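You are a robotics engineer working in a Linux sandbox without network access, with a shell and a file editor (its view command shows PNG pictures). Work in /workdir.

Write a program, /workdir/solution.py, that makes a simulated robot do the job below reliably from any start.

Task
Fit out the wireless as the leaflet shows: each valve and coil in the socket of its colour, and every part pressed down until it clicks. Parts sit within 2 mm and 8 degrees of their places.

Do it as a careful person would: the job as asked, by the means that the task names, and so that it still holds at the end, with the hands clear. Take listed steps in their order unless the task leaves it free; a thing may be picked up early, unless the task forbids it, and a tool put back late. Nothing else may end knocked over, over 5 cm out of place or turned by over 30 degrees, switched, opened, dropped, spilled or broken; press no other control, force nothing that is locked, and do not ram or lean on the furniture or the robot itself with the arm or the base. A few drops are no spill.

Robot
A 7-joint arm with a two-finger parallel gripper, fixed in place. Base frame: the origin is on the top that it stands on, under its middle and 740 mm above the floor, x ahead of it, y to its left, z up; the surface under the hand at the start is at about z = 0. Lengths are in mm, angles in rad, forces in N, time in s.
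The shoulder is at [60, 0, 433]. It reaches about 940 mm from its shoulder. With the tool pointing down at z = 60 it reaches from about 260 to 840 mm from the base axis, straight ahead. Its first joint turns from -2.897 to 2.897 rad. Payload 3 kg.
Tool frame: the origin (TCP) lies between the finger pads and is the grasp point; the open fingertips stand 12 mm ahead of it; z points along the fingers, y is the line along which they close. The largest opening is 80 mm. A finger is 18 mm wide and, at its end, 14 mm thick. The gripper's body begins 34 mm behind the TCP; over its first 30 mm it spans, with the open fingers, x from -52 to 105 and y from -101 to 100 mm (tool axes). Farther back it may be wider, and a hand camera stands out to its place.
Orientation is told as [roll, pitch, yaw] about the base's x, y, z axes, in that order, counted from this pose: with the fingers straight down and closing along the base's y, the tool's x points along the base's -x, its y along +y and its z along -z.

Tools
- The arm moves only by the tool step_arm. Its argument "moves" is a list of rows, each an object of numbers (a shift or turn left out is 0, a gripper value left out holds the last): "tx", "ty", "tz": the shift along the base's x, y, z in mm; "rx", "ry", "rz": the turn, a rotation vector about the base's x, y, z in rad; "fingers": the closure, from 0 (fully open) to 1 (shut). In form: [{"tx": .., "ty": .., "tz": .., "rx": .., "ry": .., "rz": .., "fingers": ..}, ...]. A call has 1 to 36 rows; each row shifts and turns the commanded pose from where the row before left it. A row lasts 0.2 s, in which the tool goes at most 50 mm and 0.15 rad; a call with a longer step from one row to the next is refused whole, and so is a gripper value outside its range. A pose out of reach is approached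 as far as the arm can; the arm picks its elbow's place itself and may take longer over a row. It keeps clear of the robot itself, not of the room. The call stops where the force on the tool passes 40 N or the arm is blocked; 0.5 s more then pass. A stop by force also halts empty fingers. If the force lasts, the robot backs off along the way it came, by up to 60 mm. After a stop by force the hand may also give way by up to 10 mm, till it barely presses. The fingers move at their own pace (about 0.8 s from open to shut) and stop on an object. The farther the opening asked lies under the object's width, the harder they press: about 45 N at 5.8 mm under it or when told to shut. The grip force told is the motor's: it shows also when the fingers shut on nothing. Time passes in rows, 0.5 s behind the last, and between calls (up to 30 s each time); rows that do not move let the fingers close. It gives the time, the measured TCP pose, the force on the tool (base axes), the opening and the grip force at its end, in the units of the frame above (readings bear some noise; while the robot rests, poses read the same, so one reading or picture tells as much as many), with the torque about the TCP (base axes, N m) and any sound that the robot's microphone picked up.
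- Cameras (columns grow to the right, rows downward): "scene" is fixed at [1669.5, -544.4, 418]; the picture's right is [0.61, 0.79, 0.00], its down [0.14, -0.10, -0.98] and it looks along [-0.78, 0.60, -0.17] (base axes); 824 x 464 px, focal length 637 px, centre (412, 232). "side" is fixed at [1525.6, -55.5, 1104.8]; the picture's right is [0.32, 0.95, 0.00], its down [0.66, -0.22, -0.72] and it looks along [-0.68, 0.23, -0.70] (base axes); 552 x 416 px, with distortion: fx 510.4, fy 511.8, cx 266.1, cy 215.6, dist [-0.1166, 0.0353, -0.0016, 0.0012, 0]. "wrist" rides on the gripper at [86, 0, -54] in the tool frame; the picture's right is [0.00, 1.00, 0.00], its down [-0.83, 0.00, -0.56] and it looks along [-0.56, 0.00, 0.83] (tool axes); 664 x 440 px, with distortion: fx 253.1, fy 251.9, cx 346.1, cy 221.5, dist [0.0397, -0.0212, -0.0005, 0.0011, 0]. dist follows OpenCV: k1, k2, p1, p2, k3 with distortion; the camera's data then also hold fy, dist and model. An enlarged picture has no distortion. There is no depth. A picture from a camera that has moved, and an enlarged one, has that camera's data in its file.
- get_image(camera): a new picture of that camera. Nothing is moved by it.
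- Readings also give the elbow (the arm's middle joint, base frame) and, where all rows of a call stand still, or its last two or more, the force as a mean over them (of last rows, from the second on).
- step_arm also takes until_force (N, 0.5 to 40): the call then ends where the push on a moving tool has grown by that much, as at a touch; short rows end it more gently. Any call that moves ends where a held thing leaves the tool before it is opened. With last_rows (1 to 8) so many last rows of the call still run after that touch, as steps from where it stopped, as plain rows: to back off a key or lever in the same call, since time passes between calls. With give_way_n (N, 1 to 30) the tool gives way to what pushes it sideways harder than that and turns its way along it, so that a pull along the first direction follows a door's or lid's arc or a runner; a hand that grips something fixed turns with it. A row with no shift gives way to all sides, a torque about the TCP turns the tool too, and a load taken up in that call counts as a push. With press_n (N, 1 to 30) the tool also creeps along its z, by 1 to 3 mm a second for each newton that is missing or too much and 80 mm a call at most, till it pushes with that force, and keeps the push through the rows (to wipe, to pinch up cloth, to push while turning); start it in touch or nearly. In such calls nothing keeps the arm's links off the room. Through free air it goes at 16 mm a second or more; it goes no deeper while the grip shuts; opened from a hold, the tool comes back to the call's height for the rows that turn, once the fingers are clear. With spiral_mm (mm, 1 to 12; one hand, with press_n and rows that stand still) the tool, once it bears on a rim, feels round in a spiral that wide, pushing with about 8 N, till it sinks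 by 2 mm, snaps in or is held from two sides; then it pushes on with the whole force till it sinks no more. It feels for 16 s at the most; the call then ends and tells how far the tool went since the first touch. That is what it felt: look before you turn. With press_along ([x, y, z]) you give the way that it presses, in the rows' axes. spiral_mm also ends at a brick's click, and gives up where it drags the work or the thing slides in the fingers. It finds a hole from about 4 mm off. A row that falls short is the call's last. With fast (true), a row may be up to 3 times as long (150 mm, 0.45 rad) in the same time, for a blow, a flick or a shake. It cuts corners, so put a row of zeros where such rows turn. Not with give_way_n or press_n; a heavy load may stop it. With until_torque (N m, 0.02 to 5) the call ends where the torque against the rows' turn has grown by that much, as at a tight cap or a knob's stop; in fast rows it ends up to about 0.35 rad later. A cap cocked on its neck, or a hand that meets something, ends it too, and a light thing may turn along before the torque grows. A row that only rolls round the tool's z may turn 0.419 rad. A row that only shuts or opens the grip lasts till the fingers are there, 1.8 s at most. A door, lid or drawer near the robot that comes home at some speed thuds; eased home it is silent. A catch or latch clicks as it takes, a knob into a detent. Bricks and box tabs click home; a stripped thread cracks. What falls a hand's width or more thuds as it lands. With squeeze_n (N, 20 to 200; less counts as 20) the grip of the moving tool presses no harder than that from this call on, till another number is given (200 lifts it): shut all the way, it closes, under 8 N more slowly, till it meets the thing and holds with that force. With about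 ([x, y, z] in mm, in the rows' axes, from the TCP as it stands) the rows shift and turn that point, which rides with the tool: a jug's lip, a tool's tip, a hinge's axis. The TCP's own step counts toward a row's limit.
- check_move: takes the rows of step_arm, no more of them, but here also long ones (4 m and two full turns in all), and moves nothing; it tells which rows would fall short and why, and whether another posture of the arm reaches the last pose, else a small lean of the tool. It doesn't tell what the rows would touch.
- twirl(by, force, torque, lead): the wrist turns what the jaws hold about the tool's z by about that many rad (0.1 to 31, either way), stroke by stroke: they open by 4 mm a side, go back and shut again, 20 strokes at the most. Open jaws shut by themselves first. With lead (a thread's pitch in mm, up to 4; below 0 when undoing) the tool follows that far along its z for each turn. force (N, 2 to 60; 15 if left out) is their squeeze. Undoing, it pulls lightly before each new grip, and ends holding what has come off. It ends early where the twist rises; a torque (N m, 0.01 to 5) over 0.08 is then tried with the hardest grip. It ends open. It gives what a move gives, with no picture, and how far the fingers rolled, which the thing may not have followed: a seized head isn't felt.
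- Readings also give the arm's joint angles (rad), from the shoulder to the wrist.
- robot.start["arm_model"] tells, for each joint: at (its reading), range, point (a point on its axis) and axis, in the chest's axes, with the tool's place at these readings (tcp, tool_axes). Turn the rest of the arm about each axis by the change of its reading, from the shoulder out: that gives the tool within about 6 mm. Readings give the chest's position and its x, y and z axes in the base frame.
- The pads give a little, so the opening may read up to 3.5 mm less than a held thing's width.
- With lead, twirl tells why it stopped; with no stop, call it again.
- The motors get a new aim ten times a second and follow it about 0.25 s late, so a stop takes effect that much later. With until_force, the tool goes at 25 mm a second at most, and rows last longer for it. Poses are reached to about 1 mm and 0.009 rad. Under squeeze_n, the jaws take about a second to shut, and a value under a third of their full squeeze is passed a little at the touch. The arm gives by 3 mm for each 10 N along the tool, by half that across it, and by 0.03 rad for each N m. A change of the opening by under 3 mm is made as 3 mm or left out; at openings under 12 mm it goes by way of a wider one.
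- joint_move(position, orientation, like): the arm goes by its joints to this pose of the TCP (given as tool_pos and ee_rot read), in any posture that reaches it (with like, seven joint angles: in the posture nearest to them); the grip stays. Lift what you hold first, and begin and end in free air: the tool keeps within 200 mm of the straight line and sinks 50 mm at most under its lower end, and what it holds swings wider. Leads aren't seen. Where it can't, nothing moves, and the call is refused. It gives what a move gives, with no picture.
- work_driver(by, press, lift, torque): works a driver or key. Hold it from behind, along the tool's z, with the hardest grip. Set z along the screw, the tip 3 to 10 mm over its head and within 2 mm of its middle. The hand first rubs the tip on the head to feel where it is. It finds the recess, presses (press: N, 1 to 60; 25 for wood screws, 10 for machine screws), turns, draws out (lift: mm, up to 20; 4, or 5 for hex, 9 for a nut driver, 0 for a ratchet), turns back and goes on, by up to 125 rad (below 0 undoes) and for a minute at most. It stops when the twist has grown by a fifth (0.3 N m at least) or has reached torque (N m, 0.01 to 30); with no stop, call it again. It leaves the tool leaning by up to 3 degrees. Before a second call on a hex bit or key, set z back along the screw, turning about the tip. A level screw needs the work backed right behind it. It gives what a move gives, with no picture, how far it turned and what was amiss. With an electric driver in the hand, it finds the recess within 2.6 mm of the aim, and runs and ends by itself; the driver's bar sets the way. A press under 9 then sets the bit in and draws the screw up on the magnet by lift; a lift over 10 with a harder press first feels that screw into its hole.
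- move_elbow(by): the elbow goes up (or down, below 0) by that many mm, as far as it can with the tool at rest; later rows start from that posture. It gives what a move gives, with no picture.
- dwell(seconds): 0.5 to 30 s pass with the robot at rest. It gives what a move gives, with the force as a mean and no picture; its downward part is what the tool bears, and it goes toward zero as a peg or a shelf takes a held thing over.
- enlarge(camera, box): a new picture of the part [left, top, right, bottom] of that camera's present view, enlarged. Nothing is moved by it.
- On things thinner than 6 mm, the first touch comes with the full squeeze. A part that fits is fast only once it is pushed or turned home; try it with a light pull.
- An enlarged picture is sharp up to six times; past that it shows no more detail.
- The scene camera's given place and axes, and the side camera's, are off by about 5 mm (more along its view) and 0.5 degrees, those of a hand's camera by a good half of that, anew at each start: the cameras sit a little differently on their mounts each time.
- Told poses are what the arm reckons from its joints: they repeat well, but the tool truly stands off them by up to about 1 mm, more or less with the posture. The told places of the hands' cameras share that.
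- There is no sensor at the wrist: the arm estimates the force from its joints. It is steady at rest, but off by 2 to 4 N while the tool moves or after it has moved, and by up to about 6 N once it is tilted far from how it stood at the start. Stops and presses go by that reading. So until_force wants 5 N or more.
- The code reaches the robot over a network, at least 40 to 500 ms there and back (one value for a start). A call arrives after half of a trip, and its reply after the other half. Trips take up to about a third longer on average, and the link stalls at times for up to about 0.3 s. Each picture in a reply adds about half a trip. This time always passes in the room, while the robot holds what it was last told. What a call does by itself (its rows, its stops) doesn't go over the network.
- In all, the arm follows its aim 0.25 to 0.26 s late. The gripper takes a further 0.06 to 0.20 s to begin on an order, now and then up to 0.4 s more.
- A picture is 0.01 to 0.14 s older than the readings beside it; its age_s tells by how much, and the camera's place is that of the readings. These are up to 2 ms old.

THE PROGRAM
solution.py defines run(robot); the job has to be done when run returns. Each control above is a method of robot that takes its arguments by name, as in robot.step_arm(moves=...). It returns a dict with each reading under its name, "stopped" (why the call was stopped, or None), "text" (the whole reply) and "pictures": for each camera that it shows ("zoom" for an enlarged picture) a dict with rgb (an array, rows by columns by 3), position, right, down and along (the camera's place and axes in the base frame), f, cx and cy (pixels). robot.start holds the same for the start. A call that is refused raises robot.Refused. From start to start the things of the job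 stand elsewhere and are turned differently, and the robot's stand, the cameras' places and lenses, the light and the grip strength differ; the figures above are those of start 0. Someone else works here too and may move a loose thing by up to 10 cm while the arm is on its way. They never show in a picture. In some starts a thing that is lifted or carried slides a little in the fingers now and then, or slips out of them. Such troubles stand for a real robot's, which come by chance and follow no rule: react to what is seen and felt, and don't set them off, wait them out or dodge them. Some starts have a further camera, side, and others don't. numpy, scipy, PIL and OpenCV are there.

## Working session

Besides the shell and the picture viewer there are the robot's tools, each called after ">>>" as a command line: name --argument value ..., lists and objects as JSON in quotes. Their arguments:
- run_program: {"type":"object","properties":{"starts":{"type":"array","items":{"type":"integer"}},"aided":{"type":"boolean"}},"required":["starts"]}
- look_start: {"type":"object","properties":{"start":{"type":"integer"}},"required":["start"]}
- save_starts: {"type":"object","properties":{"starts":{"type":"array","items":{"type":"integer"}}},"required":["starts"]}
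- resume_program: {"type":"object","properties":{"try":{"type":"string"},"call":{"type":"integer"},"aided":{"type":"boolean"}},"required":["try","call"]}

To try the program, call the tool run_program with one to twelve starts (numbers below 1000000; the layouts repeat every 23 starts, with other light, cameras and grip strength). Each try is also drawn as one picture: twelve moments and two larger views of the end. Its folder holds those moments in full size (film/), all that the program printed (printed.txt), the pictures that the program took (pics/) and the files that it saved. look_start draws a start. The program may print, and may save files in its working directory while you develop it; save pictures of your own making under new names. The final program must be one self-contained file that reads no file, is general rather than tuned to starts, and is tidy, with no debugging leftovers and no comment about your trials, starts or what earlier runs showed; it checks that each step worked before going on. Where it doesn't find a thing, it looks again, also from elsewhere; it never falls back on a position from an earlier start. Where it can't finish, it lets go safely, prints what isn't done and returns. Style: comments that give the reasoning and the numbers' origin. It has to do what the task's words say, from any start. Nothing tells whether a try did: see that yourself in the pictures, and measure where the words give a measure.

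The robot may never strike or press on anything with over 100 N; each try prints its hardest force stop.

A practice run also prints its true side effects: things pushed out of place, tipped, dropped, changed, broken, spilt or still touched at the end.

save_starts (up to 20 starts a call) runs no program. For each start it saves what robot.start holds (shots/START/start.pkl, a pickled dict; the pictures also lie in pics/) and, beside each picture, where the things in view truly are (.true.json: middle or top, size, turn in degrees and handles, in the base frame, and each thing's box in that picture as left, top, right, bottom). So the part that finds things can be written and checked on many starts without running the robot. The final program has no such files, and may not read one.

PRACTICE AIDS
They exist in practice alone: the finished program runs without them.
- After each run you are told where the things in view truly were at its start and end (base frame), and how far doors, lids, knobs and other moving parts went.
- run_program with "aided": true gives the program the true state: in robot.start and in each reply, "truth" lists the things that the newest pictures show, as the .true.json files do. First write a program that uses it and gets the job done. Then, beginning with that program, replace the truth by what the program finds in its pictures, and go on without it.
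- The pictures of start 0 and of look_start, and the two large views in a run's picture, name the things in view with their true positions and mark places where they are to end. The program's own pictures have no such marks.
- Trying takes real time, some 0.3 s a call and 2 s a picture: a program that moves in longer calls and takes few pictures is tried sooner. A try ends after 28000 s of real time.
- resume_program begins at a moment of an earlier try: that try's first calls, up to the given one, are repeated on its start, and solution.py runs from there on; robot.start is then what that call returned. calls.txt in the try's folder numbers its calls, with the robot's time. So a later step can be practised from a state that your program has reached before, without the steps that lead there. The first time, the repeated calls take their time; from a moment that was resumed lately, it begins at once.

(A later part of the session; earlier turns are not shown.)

```bash
cd /workdir && cat src/h_plan.py
```

```text
# --------------------------------------------------------------------------
# Planning: how to hold a part, and where to set it down on the way
# --------------------------------------------------------------------------

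TURNS = 36              # grips are tried every 10 degrees round a part's axis
PLAY = 6.0              # the open fingers leave at least this much room round the part, both sides together
LEAST_GAP = 1.5         # the errors of the camera and the arm together stay under this
APPROACH = 45.0         # from this far back the fingertips are clear of the thickest part
WRIST_EYE = (86, 0, -54)
REGRIP = 6.0            # the cost of setting a part down and taking it again


def wary_gap(world, tools, points, spared=None):
    """Like World.gap, but a part that is about to roll away counts as 7 mm nearer, unless it is the spared one."""
    gap = world.gap(tools, points, within=15.0)
    for name, T in world.parts.items():
        if name != spared and world.precarious(name):
            near = np.linalg.norm(tools[:, :3, 3] - T[:3, 3], axis=1) < 260
            gap[near] = np.minimum(gap[near], SHAPES[name].distance(carry(inv(T) @ tools[near], points)).min(1) - 7)
    return gap


def hand_gap(world, tools, opening, spared=None):
    """How near the hand comes to anything at the tool poses; the body counts as 2 mm bigger than it is."""
    gap = wary_gap(world, tools, finger_points(opening), spared)
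    for points in (HAND_COARSE, HAND_FINE[HAND_FINE[:, 2] > -103]):
        for free in np.array_split(np.flatnonzero(gap > LEAST_GAP), len(gap) // 1000 + 1):
            gap[free] = np.minimum(gap[free], wary_gap(world, tools[free], points, spared) - 2)
    return gap


def hand_costs(world, tools, openings, near=None):
    """The cost of coming to each tool pose and leaving it, both along the fingers and straight up; and the posture."""
    gap = np.zeros(len(tools))
    for opening in np.unique(openings):
        some = np.flatnonzero(openings == opening)
        gap[some] = hand_gap(world, tools[some], opening)
        points = np.concatenate([finger_points(opening), HAND_COARSE[HAND_COARSE[:, 2] > -103]])
        for back, up in ((15, 0), (30, 0), (APPROACH, 0), (0, 15), (0, 35)):
            some = some[gap[some] > LEAST_GAP]
            away = shifted(tools[some], up * UP - back * tools[some, :3, 2])
            gap[some] = np.minimum(gap[some], wary_gap(world, away, points))
    costs, q = np.full(len(tools), np.inf), np.zeros((len(tools), 7))
    free = gap > LEAST_GAP
    costs[free], q[free] = reach(world, tools[free], near)
    for away in (tools @ pose(p=-APPROACH * UP), shifted(tools, 35 * UP)):
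        some = np.flatnonzero(np.isfinite(costs))
        if len(some):
            there = follow(q[some], away[some], 6)
            costs[some[np.isnan(there).any(1) | (world.arm_gap(np.nan_to_num(there)) < 0)]] = np.inf
    if near is not None and np.isinf(costs).all():
        return hand_costs(world, tools, openings)        # a posture farther from the present one may still do
    # The cost of a tight fit falls off over 2.5 mm, much as the chance of a touch does.
    return costs + 8 * np.exp(-gap.clip(0) / 2.5), q


class Grips:
    """The ways to hold a part, as tool poses in its frame: one row for each kind, one column for each turn.

    A kind is a height on the part's axis, a tilt of the fingers from that axis (above 0 the camera
    goes toward the pins), and how far ahead of the TCP the axis passes between the pads.
    """

    def __init__(self, name):
        shape = SHAPES[name]
        tilts = np.union1d(np.arange(-130, 131, 10), (25, 35, 45, 55))
        height, tilt, ahead = grid(shape.grips, tilts, (2, 5, 8)).T
        kinds = pose(turn(1, -tilt * DEG) @ FINGERS_DOWN, height[:, None] * UP) @ pose(p=-ahead[:, None] * UP)
        tools = pose(turn(2, np.arange(TURNS) * 2 * np.pi / TURNS)) @ kinds[:, None]
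        width = np.array([shape.width(h) for h in height])
        fits = np.ones(tools.shape[:2], bool)
        for k, T in enumerate(tools if shape.bars else tools[:, :1]):
            fits[k] &= shape.distance(carry(T, finger_points(width[k] + 1))).min(1) > -0.4
            if fits[k].any():
                fits[k] &= shape.distance(carry(T, HAND_FINE[HAND_FINE[:, 2] > -103])).min(1) > 3
                fits[k] &= shape.distance(carry(T @ pose(p=(0, 0, -15)), finger_points(width[k] + PLAY))).min(1) > 1
        if shape.bars:
            # The mast is square, and among the wires it can be taken only across their plane.
            quarter, rest = np.divmod(np.arange(TURNS), TURNS // 4)
            fits &= (height[:, None] < 20) | (rest == 0) & ((height[:, None] < 40) | (quarter % 2 == 0))
        fits &= shape.distance(carry(tools, WRIST_EYE)) > 25       # the camera shows nothing that is very near
        keep = fits.any(1)
        self.tools, self.width, self.tilt = tools[keep], width[keep], tilt[keep]
        # A grip is the safer the more of the pads bears and the nearer it is to the part's middle.
        firm = np.interp(ahead, (2, 5, 8), (0, 0.4, 2.5)) + np.abs(height - shape.middle[2]) / 40
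        self.cost = np.where(fits, firm[:, None], np.inf)[keep]
        self.seating = np.interp(tilt, *shape.seating, left=np.inf, right=np.inf)[keep] + 3 * (ahead[keep] > 7)

    def costs(self, world, T, wanted=True, near=None):
        """The cost of each wanted grip on the part at the pose T."""
        tools = T @ self.tools
        wanted = wanted & np.isfinite(self.cost) & (tools[..., 2, 2] < 0.05)
        costs = np.full(self.cost.shape, np.inf)
        openings = np.broadcast_to(self.width[:, None] + PLAY, costs.shape)
        costs[wanted] = hand_costs(world, tools[wanted], openings[wanted], near)[0]
        return costs


@functools.cache
def grips_of(name):
    return Grips(name)


def symmetric_turns(name):
    """The turns about its axis that leave a part fit for its socket."""
    count = len(SHAPES[name].pins) or TURNS
    return pose(turn(2, np.arange(count) * 2 * np.pi / count))


def seat_costs(world, name):
    """For each grip, the cost of seating the part with it, turned whichever way is best."""
    grips = grips_of(name)
    costs = grips.costs(world.without(name), world.seat(name), np.isfinite(grips.seating)[:, None])
    costs += grips.seating[:, None]
    count = len(symmetric_turns(name))
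    return np.tile(costs.reshape(len(costs), count, -1).min(1), count)


def free_spots(world, name):
    """A few places on the table in front of the rack that are clear and in easy reach."""
    spots = carry(world.board, grid(spaced(-400, 400, 25), spaced(-310, -235, 25), [0]))
    room = world.without(name).distance(spots + 45 * UP, floor=False, within=130.0)
    # 520 mm is the middle of the arm's reach with the tool pointing down.
    cost = (130 - room) / 15 + np.abs(np.linalg.norm(spots, axis=1) - 520) / 60
    cost[room < SHAPES[name].reach + 25] = np.inf
    chosen = []
    while len(chosen) < 3 and np.isfinite(cost.min()):
        chosen.append(spots[cost.argmin()])
        cost[np.linalg.norm(spots - chosen[-1], axis=1) < 120] = np.inf
    return chosen


def stands(world, name):
    """Where the part can be stood upright: pins go into a free hole of the rack, the others stand on the table."""
    if not len(SHAPES[name].pins):
        return [pose(p=spot) for spot in free_spots(world, name)]
    holes = [world.board @ pose(p=(x, y, RACK_TOP)) for x, y in RACK_HOLES]
    others = world.without(name)
    body = SHAPES[name].hull[SHAPES[name].hull[:, 2] > 6]
    holes = [T for T in holes if others.gap(T, body) > 5]
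    return sorted(holes, key=lambda T: abs(np.linalg.norm(T[:2, 3]) - 500))[:4]


def tilted(shape, tilt, directions, rolls=(0,)):
    """Poses in which the shape touches the table at the origin: a row for each direction, a column for each roll."""
    R = turn(2, np.multiply(directions, DEG))[:, None] @ turn(1, tilt) @ turn(2, np.multiply(rolls, DEG))
    T = pose(R) @ pose(p=-shape.middle)
    return shifted(T, -carry(T, shape.hull)[..., 2].min(-1)[..., None] * UP)


def releases(name, T):
    """The poses in which the part may be let go, so that it comes to stand at the pose T."""
    if not SHAPES[name].squat:
        return T[None]
    return np.concatenate([T[None], T @ tilted(SHAPES[name], 45 * DEG, range(0, 360, 90))[:, 0]])


def beds(world, name):
    """Poses in which the part lies on a free spot: a row for each spot and direction, a column for each roll."""
    shape = SHAPES[name]
    rolls = (70, 90, 110, 250, 270, 290) if shape.bars else range(0, 360, 10)        # the aerial lies only flat
    lying = tilted(shape, shape.lies, range(0, 360, 30), rolls)
    return [row for spot in free_spots(world, name)[:2] for row in shifted(lying, spot)]


def onward_costs(world, name, seat):
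    """For each grip, what it will cost to get the part seated from there, given the seat's costs."""
    grips = grips_of(name)
    upright, every_third = np.full(seat.shape, np.inf), np.arange(TURNS) % 3 == 0
    for T in (T for stand in stands(world, name)[:2] for T in releases(name, stand)):
        upright = np.minimum(upright, grips.costs(world.without(name), T, every_third).min(1, keepdims=True))
    # Standing in the rack, a part is set down blind unless the camera has its pins in view.
    blind = 3.0 * ~np.isfinite(grips.seating)[:, None]
    return np.minimum(seat, np.minimum(upright + blind + REGRIP, 2.5 * REGRIP) + min(seat.min(), 10))


def any_spin(name, costs):
    """The costs to expect while it isn't known how the pins are turned."""
    return np.broadcast_to(costs.mean(1, keepdims=True), costs.shape) if SHAPES[name].hides_spin else costs


def lifts_free(world, name):
    """Whether the part can go straight up without lifting another one."""
    lifted = shifted(world.parts[name], np.array([8, 16, 25, 40])[:, None] * UP)
    return world.without(name).gap(lifted, SHAPES[name].hull).min() > -2.5


def best_grip(world, name, onward=0.0):
    """The cheapest grip on a loose part as (cost, tool pose in the part's frame, width)."""
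    grips = grips_of(name)
    T = world.parts[name]
    lean = np.arccos(np.clip(-(T @ grips.tools)[..., 2, 2], -1, 1))
    least, total = grips.cost + onward + 0.5 * lean, np.full(lean.shape, np.inf)
    # The likeliest grips are tried first, and the others only while they could still be better.
    levels = np.sort(least[np.isfinite(least) & (lean < np.pi / 2)])[::500].tolist() + [np.inf]
    for low, high in zip(levels, levels[1:]):
        if low < total.min() - 1:
            total = np.minimum(total, least + grips.costs(world.without(name), T, (least >= low) & (least < high)))
    k = np.unravel_index(total.argmin(), total.shape)
    return total[k], grips.tools[k], grips.width[k[0]]


def can_take(world, name):
    return lifts_free(world, name) and np.isfinite(best_grip(world, name)[0])


def placing_costs(world, in_hand, width, places, near=None):
    """The cost of bringing the held part down to each of the places and letting go, and the postures."""
    tools = places @ inv(in_hand)
    costs, q = np.full(len(places), np.inf), np.zeros((len(places), 7))
    some = tools[:, 2, 2] < 0.1
    costs[some], q[some] = hand_costs(world, tools[some], np.full(some.sum(), width + PLAY), near)
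    return costs, q


def best_parking(world, name, in_hand, width, onward, spin_known, shun):
    """Where to set the held part down so that the next grip is a good one, as (pose, posture), or None.

    The place has to be well away from the points in shun.
    """
    grips, options = grips_of(name), []
    spins = pose(turn(2, np.arange(TURNS) * 2 * np.pi / TURNS))

    def allowed(T):
        return all(np.linalg.norm(T[:2, 3] - point[:2]) > 150 for point in shun)

    for T in filter(allowed, stands(world, name)):
        places = (releases(name, T)[:, None] @ spins).reshape(-1, 4, 4)
        costs, q = placing_costs(world, in_hand, width, places)
        costs[world.gap(shifted(places, 15 * UP), SHAPES[name].hull) < 3] = np.inf
        if np.isfinite(costs).any():
            # The hand's room round a standing part doesn't depend on how that is turned: one table serves all spins.
            table = np.full(grips.cost.shape, np.inf)
            kinds = np.isfinite(grips.seating)
            table[kinds] = hand_costs(world, (T @ grips.tools[kinds]).reshape(-1, 4, 4),
                                      np.repeat(grips.width[kinds] + PLAY, TURNS))[0].reshape(-1, TURNS)
            ahead = grips.cost + (onward if spin_known else any_spin(name, onward))
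            # The spin may change by a step while the part is let go and taken again.
            ahead = ahead if SHAPES[name].bars else ndimage.maximum_filter1d(ahead, 3, axis=1, mode='wrap')
            costs += np.resize([(np.roll(table, -k, 1) + ahead).min() for k in range(TURNS)], len(costs))
            costs += 5 * (1 - places[:, 2, 2])
            options.append((costs.min(), places[costs.argmin()], q[costs.argmin()]))
    if min([option[0] for option in options] + [np.inf]) > REGRIP:
        for row in beds(world, name):
            costs, q = placing_costs(world, in_hand, width, row)
            costs += 0.2 * (row[:, 2, 3] - row[:, 2, 3].min())        # what is let go aslant has yet to fall flat
            k = costs.argmin()
            if np.isfinite(costs[k]) and allowed(row[k]):
                again = best_grip(world.with_part(name, row[k]), name, any_spin(name, onward))[0]
                options.append((costs[k] + min(again, 40), row[k], q[k]))
    return cheapest(options)


def push_at(world, name, target, way, length):
    """The best way for shut fingers to come down behind this point of the part and push it so far along.

    It is given as (cost, tool pose at the start, posture, the stroke).
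    """
    shape, T, others = SHAPES[name], world.parts[name], world.without(name)
    quarter, sideways, forward, height = grid(range(4), range(-45, 46, 15), range(-40, 41, 20), (4, 10, 15)).T
    tools = pose(turn(2, np.arctan2(way[1], way[0])) @ turn(0, sideways * DEG) @ turn(1, forward * DEG)
                 @ turn(2, quarter * np.pi / 2) @ FINGERS_DOWN, target) @ pose(p=(0, 0, -6))

    def heights(tools):
        return carry(tools, finger_points(0))[..., 2].min(1) - carry(T, shape.hull)[:, 2].min()

    tools = shifted(tools, (height - heights(tools))[:, None] * UP)
    # Start as near behind the part as the hand can come down without touching it.
    behind = shifted(tools[:, None], -spaced(11, 110, 3)[:, None] * way)
    clear = shape.distance(carry(inv(T) @ behind, finger_points(0)[::2])).min(-1) > 5
    tools = behind[np.arange(len(tools)), clear.argmax(1)][clear.any(1)]
    gap = np.min([hand_gap(world, shifted(tools, up * UP), 0, name) for up in (0, 15, 35)], 0)
    for step in spaced(10, length + 6, 15):
        some = gap > LEAST_GAP
        gap[some] = np.minimum(gap[some], hand_gap(others, shifted(tools[some], step * way), 0))
    tools, gap = tools[gap > LEAST_GAP], gap[gap > LEAST_GAP]
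    costs, q = reach(others, tools)
    some = np.isfinite(costs)
    if not some.any():
        return (np.inf,)
    last = follow(q[some], shifted(tools[some], length * way))
    costs[some] += np.where(np.isnan(last).any(1), np.inf, awkwardness(np.nan_to_num(last)))
    # The fingertips go higher than 10 mm only to clear the board's edge, since they might then pass over the part.
    costs += 8 * np.exp(-gap / 2.5) + 2 * (1 + tools[:, 2, 2]) + 2 * (heights(tools) > 11)
    k = costs.argmin()
    return costs[k], tools[k], q[k], (length + 6) * way


def cheapest(options):
    """What follows the cost in the cheapest of the options, or None if none is possible."""
    best = min(options, key=lambda option: option[0], default=(np.inf,))
    return best[1:] if np.isfinite(best[0]) else None


def shove(world, name, shift):
    """The new poses of a part that slides by this shift, and of those that it shoves along."""
    T, others = world.parts[name], world.without(name)
    shifts = spaced(0, 1, 4 / max(np.linalg.norm(shift), 4))[:, None] * shift
    moved = {name: shifted(T, shift)}
    for other, there in others.parts.items():
        gaps = SHAPES[other].distance(carry(inv(there) @ shifted(T, shifts), SHAPES[name].hull)).min(1)
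        hit = gaps < min(gaps[0], 0) - 3
        if hit.any():
            moved.update(shove(others, other, shift - shifts[hit.argmax() - 1]))
    return moved


def repeats(push, tried):
    """A cost for a push that is like earlier ones, which are given as (where the fingers began, the stroke)."""
    return 10 * sum(np.linalg.norm(push[0][:3, 3] - start) < 30 and unit(stroke) @ unit(push[2]) > 0.8
                    for start, stroke in tried) if push else 0


def freeing_length(world, name, way, movable):
    """How far the part has to slide till it can be taken, or one that goes along with it; None if it is held up."""
    track, found = world.without(name, *movable), []

    def slides(name, T):
        shape, start = SHAPES[name], world.parts[name]
        table, board = world.edge_distances(carry(np.stack([start, T]), shape.middle))
        rolls = abs(start[2, 2]) < 0.87 and not shape.bars and abs(way @ start[:3, 2]) < 0.9
        # What rolls over the board's edge would run away, and nothing slides up it.
        stays = board[1] * np.sign(board[0]) > min(abs(board[0]) - 1, 40) or board[0] <= 0 and not rolls
        return stays and table[1] < max(table[0] + 1, -80) and track.gap(T, shape.hull, floor=False) > -3

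    # It is pushed 20 mm farther than needed, if there is room.
    for k, length in enumerate(spaced(10, 280, 10)):
        moved = shove(world, name, length * way)
        if len(found) == 3 or not all(n in [name, *movable] and slides(n, T) for n, T in moved.items()):
            break
        if found or k % 2 and any(can_take(World(world.case, {**world.parts, **moved}), n) for n in moved):
            found.append(length)
    return max(found, default=None)


def best_push(world, name, tried, movable=()):
    """A push that slides the part straight to where it can be taken, or None.  The movable parts may go along."""
    shape, T = SHAPES[name], world.parts[name]
    level = T[:3, 2] * [1, 1, 0]
    ways = [world.board[:3, :3] @ unit(np.array(way, float)) for way in [(1, 0, 0), (0, 1, 0), (1, 1, 0), (1, -1, 0)]]
    ways = ways[:2] + [unit(level)] if np.linalg.norm(level) > 0.5 and not shape.bars else ways
    options = []
    for way in ways + [-way for way in ways]:
        length = freeing_length(world, name, way, movable)
        if length is not None:
            ends = carry(T, np.outer([shape.bottom, shape.top], UP))
            rear = (ends @ way).argmin()
            target = (ends[rear] + ends.mean(0)) / 2 if abs(way @ level) > 0.5 else ends.mean(0)
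            cost, *push = push_at(world, name, target, way, length)
            # A part rolls off when pushed from the side, and a valve swerves when pushed on its dome.
            cost += length / 60 + 4 * np.linalg.norm(np.cross(way, level)) + 1.5 * (rear and name.endswith('valve'))
            options.append((cost + repeats(push, tried), *push))
    return cheapest(options)


def nudge(world, name, tried):
    """For a part that no straight push frees: a short push that turns one end toward more room, or None."""
    shape, T, others = SHAPES[name], world.parts[name], world.without(name)
    hull = carry(T, shape.hull)

    def room(point):
        """The hand needs about 70 mm from all that is as high as the case, and the arm 450 mm from its base."""
        return (others.distance(np.r_[point[:2], PANEL_TOP - 5], floor=False, within=70.0)
                + 0.4 * min(np.linalg.norm(point[:2]), 450))

    spots = [z * UP for z in (8, shape.middle[2], shape.top - 8)] + [(x, 0, CROSS) for x in (-40, 40) if shape.bars]
    hopes = []
    for target, way in itertools.product(carry(T, spots), from_above(np.arange(0, 360, 22.5) * DEG, np.pi / 2)):
        away, lengths = np.linalg.norm(hull - target, axis=1), spaced(10, 50, 10)
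        free = others.gap(pose(p=lengths[:, None] * way), hull[away < away.min() + 15]) > -3
        length = lengths[np.minimum.accumulate(free)].max(initial=0)
        if length >= 20 and world.edge_distances(target + length * way)[0] < -60:
            hopes.append((room(target + length * way) - room(target), target, way, length))
    options = []
    for gain, target, way, length in sorted(hopes, key=lambda hope: -hope[0]):
        cost, *push = push_at(world, name, target, way, length)
        if push:
            options.append((cost - gain / 4 + repeats(push, tried), *push))
        if len(options) > 11:
            break
    return cheapest(options)


def way_to_free(world, name, loose, tried):
    """What to do about a part that can't be taken: (a part to take away, None) or (a part to push, the push)."""
    middles = {n: carry(world.parts[n], SHAPES[n].middle) for n in list(loose) + [name]}
    apart = {n: np.linalg.norm(middles[n] - middles[name]) for n in loose if n != name}
    near = sorted((n for n in apart if apart[n] < 220), key=apart.get)
    handy = [n for n in near if can_take(world, n)]
    for other in handy:
        if can_take(world.without(other), name):
            return other, None
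    if handy and can_take(world.without(*handy), name):
        return handy[0], None
    push = best_push(world, name, tried)
    if push:
        return name, push
    for other in handy:
        if best_push(world.without(other), name, tried):
            return other, None
    for other in [name] + [n for n in near if n not in handy]:
        push = best_push(world, other, tried, [n for n in loose if n != other])
        if push:
            return other, push
    hemming = [n for n in handy if apart[n] < 130]
    push = None if hemming else nudge(world, name, tried)
    if push:
        return name, push
    return (handy + [name])[0], None
```

```bash
cd /workdir && cat src/i_look.py
```

```text
# --------------------------------------------------------------------------
# Looking round
# --------------------------------------------------------------------------

# Parts with the plainest colours are looked for first; they then no longer mislead the search for the others.
SEARCH_ORDER = ('red valve', 'blue coil', 'green coil', 'gold valve', 'can', 'grey valve', 'knob', 'aerial')
SURE_SPIN = 6.0         # a lead in the pins' score that clutter behind them doesn't bring about
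TALLEST = 160.0         # the aerial in its stand
# Places in the board's frame whose wide pictures together cover the board, and then the rest of the table.
SURVEY_SPOTS = (((-200, -20), (-200, -230), (200, -230), (200, -20)),
                ((0, -150), (-380, -250), (-380, 150), (0, 230), (380, 0), (380, -250)))


def middle_of(name, T):
    return carry(T, SHAPES[name].middle)


def apart(name, A, B):
    """How far the part's axis has moved, at the end where that is more."""
    ends = np.outer([SHAPES[name].bottom, SHAPES[name].top], UP)
    return np.linalg.norm(carry(A, ends) - carry(B, ends), axis=1).max()


def plausible(vote, share):
    """A part that is really there gets a vote of about 2 for its colours, and half of its outline lies on edges.

    Glare can spoil the colours, so plain edges count by themselves.
    """
    return max(vote, -0.4) + 4 * share > 1.6


def box_round(point, half):
    return point + grid(*[(-half, half)] * 3)


class Lookout:
    """Keeps the picture of the world up to date."""

    def __init__(self, arm):
        self.arm, self.camera = arm, Camera(arm)
        self.world = self.white = None
        self.seated = set()
        self.spins = {}               # for a part whose pins have been seen, the evidence for each of the SPINS
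        self.surveys = 0

    @property
    def missing(self):
        return [name for name in SEARCH_ORDER if name not in self.world.parts and name != self.arm.held]

    @property
    def loose(self):
        return [name for name in SEARCH_ORDER if name in self.world.parts and name not in self.seated]

    @property
    def room(self):
        """The world to move in: while a part is missing, it may stand anywhere."""
        return World(self.world.case, self.world.parts, TALLEST - 25 if self.missing else 0.0)

    def forget(self, name):
        self.world = self.world.without(name)
        self.seated.discard(name)
        self.spins.pop(name, None)

    def spin_known(self, name):
        return name in self.spins and best_spin(SHAPES[name], self.spins[name])[1] > SURE_SPIN

    def weigh_spin(self, name, T, views):
        """Add these views to the evidence of how the pins are turned; return the pose turned to suit it."""
        shape, others = SHAPES[name], self.world.without(name)
        scores = self.spins.get(name, 0) + sum(find_spin(shape, T, view, others) for view in views)
        dev_note('  spin', name, *best_spin(shape, scores - self.spins.get(name, 0)), 'all', *best_spin(shape, scores))  #DEV
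        best = best_spin(shape, scores)[0]
        self.spins[name] = np.roll(scores, -best)
        return T @ pose(turn(2, SPINS[best]))

    def loosen_spin(self, name):
        """Closing or opening fingers may roll the part by a few degrees."""
        known = self.spin_known(name)
        self.spins.pop(name, None)
        if known:
            period = 2 * np.pi / len(SHAPES[name].pins)
            rolled = (SPINS + period / 2) % period - period / 2
            self.spins[name] = 1.5 * SURE_SPIN * np.exp(-0.5 * (rolled / (7 * DEG)) ** 2)

    def find_case(self):
        """Sweep the table from high up till the case shows, then measure it and the camera's mounting error."""
        # Till the table's layout is known, the hand stays higher than the leaflet, the tallest thing on it.
        unknown = World(pose(p=(5000, 0, 0)), level=280.0)
        ahead = np.arctan2(self.arm.tool[1, 3], self.arm.tool[0, 3])
        for (radius, lean), swing in itertools.product(((450, 20), (520, 5), (380, 35)), (0, 0.8, -0.8, 1.6, -1.6)):
            T = pose(turn(2, ahead + swing)) @ pose(turn(1, lean * DEG) @ FINGERS_DOWN, (radius, 0, 420))
            cost, q = reach(unknown, T[None], self.arm.q)
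            if np.isfinite(cost[0]):
                self.arm.travel(unknown, q[0])
                case = spot_case(self.camera.shoot())
                if case is not None:
                    break
        else:
            raise Setback('the case is not to be seen')
        middle, corners = carry(case, SOCKET_TOP * UP), carry(case, grid((-135, 140), (-75, 75), [SOCKET_TOP]))
        views = []
        for azimuth, lean in ((0, 5), (0, 40), (90, 35), (-90, 35)):
            azimuths, leans = grid(azimuth + np.array([0, -20, 20, -45, 45]), (lean, 0.7 * lean)).T * DEG
            self.camera.aim(World(case, level=TALLEST - 25), middle,
                            from_above(azimuths + np.arctan2(-middle[1], -middle[0]), leans), (270, 320),
                            0.1 * np.arange(len(leans)))
            views.append(self.camera.shoot(corners))
        for _ in range(2):
            case, self.camera.correction, count = fit_case(views, case)
            for view in views:
                view.camera = view.told @ self.camera.correction
        if count < 12:        # half of the six sockets in four views
            raise Setback('the sockets are not plainly seen')
        self.world, self.white = World(case), grey_socket_colour(views, case)
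        dev_note('case', case[:3, 3], count, case=case, white=self.white, correction=self.camera.correction)  #DEV
        return views

    def overview(self, spot, azimuth):
        """A wide picture of the table round the spot, taken a little aslant so that standing parts show their sides."""
        azimuths, leans = grid(np.arange(0, 360, 30), (22, 12, 32, 3)).T * DEG
        costs = 1 - np.cos(azimuths - azimuth) + np.abs(leans - 22 * DEG) * 6
        self.camera.aim(self.room, spot, from_above(azimuths, leans), (400, 360, 440), costs, self.world.board[:3, 0])
        return self.camera.shoot(spot + grid((-310, 310), (-200, 200), [0]) @ self.world.board[:3, :3].T)

    def survey(self, views=()):
        """Look for the missing parts: round the board first, then over the whole table; each time from a new side."""
        side = np.arctan2(*-self.world.board[1::-1, 1]) + self.surveys * 100 * DEG
        self.surveys += 1
        on_case = [] if views else [(CASE_ON_BOARD[:2, 3], side + k) for k in (np.pi / 2, -np.pi / 2)]
        views = list(views)
        for more, spots in zip((on_case, []), SURVEY_SPOTS):
            for (x, y), azimuth in more + [(spot, side) for spot in spots]:
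                with contextlib.suppress(Setback):
                    views.append(self.overview(carry(self.world.board, (x, y, 20)), azimuth))
            # What is found is looked at from close by.  If it isn't there, those pictures keep it from coming back.
            for _ in range(2 * bool(views)):
                found = self.search(views)
                for name in found:
                    with contextlib.suppress(Setback):
                        close = self.close_ups(name)
                        views += [] if self.measure(name, close) else close
                if set(found) <= set(self.loose):
                    break
            if not self.missing:
                return

    def search(self, views):
        """Look in these views for the missing parts, and for any that have moved; list those found."""
        search = Search(views, self.world, self.white)
        for name in self.loose:
            vote, area = search.judge(name, self.world.parts[name])
            if area > 8 and vote < 0.4:
                self.forget(name)
                search.remove(name)
        region = carry(self.world.board, grid(spaced(-580, 580, 7), spaced(-410, 355, 7), (22, 38, 60, 92, 116)))
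        height = World(self.world.case).distance(region, within=65.0)
        region = region[(height > 8) & ((height < 45) | (region[:, 2] < 70))]
        names = self.missing
        for name in names:
            search.place(name, search.find(name, region)[0])
        for name in names:
            T, vote, area = search.find(name, region, search.world.parts[name])
            T, share = fit_edges(SHAPES[name], T, views, search.world.without(name), (6, 4, 2), pins=False)
            dev_note('search', name, vote, area, share, views=views, items=[(name, T)])  #DEV
            if area > 8 and plausible(vote, share):
                search.place(name, T)
                self.world = self.world.with_part(name, T)
            else:
                search.remove(name)
        return [name for name in names if name in self.loose]

    def close_ups(self, name):
        """Two pictures of the part: from both its ends if it lies, else from two sides."""
        T, shape, views = self.world.parts[name], SHAPES[name], []
        target = middle_of(name, T)
        azimuths, leans = grid(np.arange(0, 360, 20), (48, 36, 24, 10)).T * DEG
        directions = from_above(azimuths, leans)
        marks = carry(T, np.outer(np.linspace(shape.bottom, shape.top, 5), UP))
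        sight = marks[:, None] + directions[:, None, None] * spaced(20, 200, 10)[:, None]
        hidden = (self.world.without(name).distance(sight, within=5.0).min(-1) < 3).mean(-1)
        for end in (1, -1):
            if abs(T[2, 2]) < 0.7:
                costs = 4 * (1 - end * directions @ T[:3, 2])
            else:
                alike = sum((directions[:, :2] @ unit(view.eye - target)[:2]) ** 2 for view in views)
                costs = 4 * (1 - np.sin(leans) + alike)
            # Two pictures from nearly one place would leave the distance open.
            costs += sum(30 * (directions @ unit(view.eye - target) > np.cos(25 * DEG)) for view in views)
            self.camera.aim(self.room, target, directions, (220, 270, 330), costs + 6 * hidden)
            views.append(self.camera.shoot(box_round(target, 62)))
        return views

    def measure(self, name, views):
        """Find a loose part's exact pose in its close-ups, or else count it as missing; tell whether it is there."""
        search, bare = Search(views, self.world, self.white), World(self.world.case)
        old = self.world.parts[name]
        region = carry(old, SHAPES[name].key[1] * UP) + grid(*[spaced(-42, 42, 6)] * 2, spaced(-18, 27, 9))
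        region = region[bare.distance(region) > 6]
        T, share = self.refit(name, search.find(name, region, old)[0] if len(region) else old, old, views)
        vote, area = search.judge(name, T)
        dev_note('inspect', name, vote, area, share, apart(name, T, old), views=views, items=[(name, T)])  #DEV
        body = SHAPES[name].hull[SHAPES[name].hull[:, 2] > 0]
        sunk = bare.gap(T, body) < -4        # deeper in something solid than a fit is ever off
        if share < 0.22 or area < 6 or sunk or not plausible(vote, share):
            self.forget(name)
            return False
        if apart(name, T, old) > 4:
            self.spins.pop(name, None)
        if SHAPES[name].hides_spin and T[2, 2] < 0.9:
            T = self.weigh_spin(name, T, views)
        self.world = self.world.with_part(name, T)
        return True

    def inspect(self, name, neighbours=True):
        """Measure a loose part from close by, and then those of its neighbours that seem to have moved."""
        views = self.close_ups(name)
        if not self.measure(name, views):
            raise Setback(f'the {name} is not where it was')
        search = Search(views, self.world, self.white)
        for other in self.loose if neighbours else ():
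            old = self.world.parts[other]
            if other != name and search.judge(other, old)[1] > 12:
                T, share = fit_edges(SHAPES[other], old, views, self.world.without(other), (3, 1.5), NEAR, pins=False)
                dev_note('  beside', other, *search.judge(other, old), share, apart(other, T, old), views=views, items=[(other, T)])  #DEV
                if share < 0.2 or apart(other, T, old) > 4:
                    self.inspect(other, False)

    def refit(self, name, T, old, views):
        """The best of the edge fits that start from the new pose and from the old one, with the old spin."""
        shape, others = SHAPES[name], self.world.without(name)

        def best(starts):
            return max((fit_edges(shape, start, views, others, (5, 3, 1.5), pins=False) for start in starts),
                       key=lambda fit: fit[1])

        found = best([T, old])
        if found[1] < 0.42:
            # A good fit has about half of its points on edges.  Try round about, and standing upright as well.
            middle = pose(p=shape.middle)
            nudges = small_motion(np.random.default_rng(0).normal(0, 1, (8, 6)) * (4, 4, 4, 0.15, 0.15, 0.15))
            x, y, z = middle_of(name, T) - shape.middle
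            levels = sorted((0, BOARD_TOP, RACK_TOP, PANEL_TOP), key=lambda level: abs(level - z))[:2]
            starts = list(T @ middle @ nudges @ inv(middle)) + [pose(p=(x, y, level)) for level in levels]
            found = max(found, best(starts), key=lambda fit: fit[1])
        x = found[0][:3, :3].T @ old[:3, 0]
        return found[0] @ pose(turn(2, 0 if shape.bars else np.arctan2(x[1], x[0]))), found[1]

    def picture_of(self, points, border):
        return self.camera.shoot(box_round(points[:, None], border).reshape(-1, 3))

    def measure_held(self):
        """Fit the held part's pose in the fingers; tell whether it is seen well enough to be seated."""
        arm, name = self.arm, self.arm.held
        shape, old = SHAPES[name], arm.tool @ arm.in_hand
        whole = self.picture_of(carry(old, shape.hull[::5]), 6)

        def fit(start, windows):
            """The pose, its share, and the length of outline on edges beyond the 15 % that chance puts there."""
            T, share = fit_edges(shape, start, [whole], self.world, windows, (2, 2, 3, 0.1, 0.1, 0.1), pins=False)
            return T, share, (share - 0.15) * (~visible_outline(shape, T, whole, self.world, 1.5)[2]).sum() * 1.5

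        T, share, length = fit(old, (2, 1))
        # The part may have swung about the pads' common axis, or slid along its own.  That is believed
        # only if it fits clearly better, since an edge of the background may line up with the part's.
        slips = grid(np.arange(-30, 31, 15) * DEG, (-10, 0, 10)) if share < 0.35 else [(0, 0)]
        slid = max((fit(arm.tool @ pose(turn(1, swing)) @ arm.in_hand @ pose(p=slide * UP), (6, 4, 2, 1))
                    for swing, slide in slips), key=lambda found: found[2])
        T, share = slid[:2] if slid[2] > 1.15 * length + 5 else (T, share)
        if share < 0.15:
            dev_note('held NOT SEEN', name, share, views=[whole], items=[(name, T)])  #DEV
            return False
        foot = self.picture_of(carry(T, shape.hull[shape.hull[:, 2] < 22]), 3)
        pins_show = visible_outline(shape, T, foot, self.world, 1.5)[2].sum() > 8
        if shape.hides_spin and pins_show:
            T = self.weigh_spin(name, T, [foot])
        T = fit_edges(shape, T, [whole, foot], self.world, (1.2, 0.8), (1, 1, 1, 0.03, 0.03, 0.05),
                      pins=self.spin_known(name))[0]
        dev_note('held', name, share, pins_show, apart(name, T, old), dev_grip(inv(arm.tool) @ T), views=[whole, foot], items=[(name, T)])  #DEV
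        arm.in_hand = inv(whole.tool) @ T
        return pins_show or not shape.hides_spin

    def sight(self, marks, place):
        """The place as the camera sees it from here, which takes out the error of the arm's reckoning."""
        view = self.camera.shoot(box_round(place[:3, 3], 50))
        world = self.world.with_part(self.arm.held, view.tool @ self.arm.in_hand) if self.arm.held else self.world
        case, share = fit_edges(marks, self.world.case, [view], world, (3, 1.5, 1), (0.8,) * 3 + (0.002,) * 3,
                                pivot=carry(inv(self.world.case), place[:3, 3]))
        seen = carry(case @ inv(self.world.case), place[:3, 3])
        dev_note('sight', share, seen - place[:3, 3], views=[view], items=[('case' if marks is CASE_MARKS else 'rack', case)])  #DEV
        return pose(place[:3, :3], seen) if share > 0.15 else place

    def off_seat(self, name, views):
        """Whether the views show the seat without the part, or the part a good way off it."""
        seat = self.world.parts[name]
        T, share = fit_edges(SHAPES[name], seat, views, self.world.without(name), (4, 2, 1),
                             (1, 1, 2, 0.03, 0.03, 0.03), pins=False)
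        vote, area = Search(views, self.world, self.white).judge(name, seat)
        dev_note('check', name, share, vote, area, middle_of(name, T) - middle_of(name, seat), views=views, items=[(name, T)])  #DEV
        gone = area > 8 and vote < 0.2 and share < 0.15
        return gone or share > 0.3 and np.linalg.norm(middle_of(name, T) - middle_of(name, seat)) > 4

    def check_seats(self, names, views):
        """Make sure that these parts stand on their seats; one that doesn't, also from close by, is loose again."""
        for name in names:
            if self.off_seat(name, views) and self.off_seat(name, self.close_ups(name)):
                self.seated.discard(name)
                raise Setback(f'the {name} is not on its seat')
```

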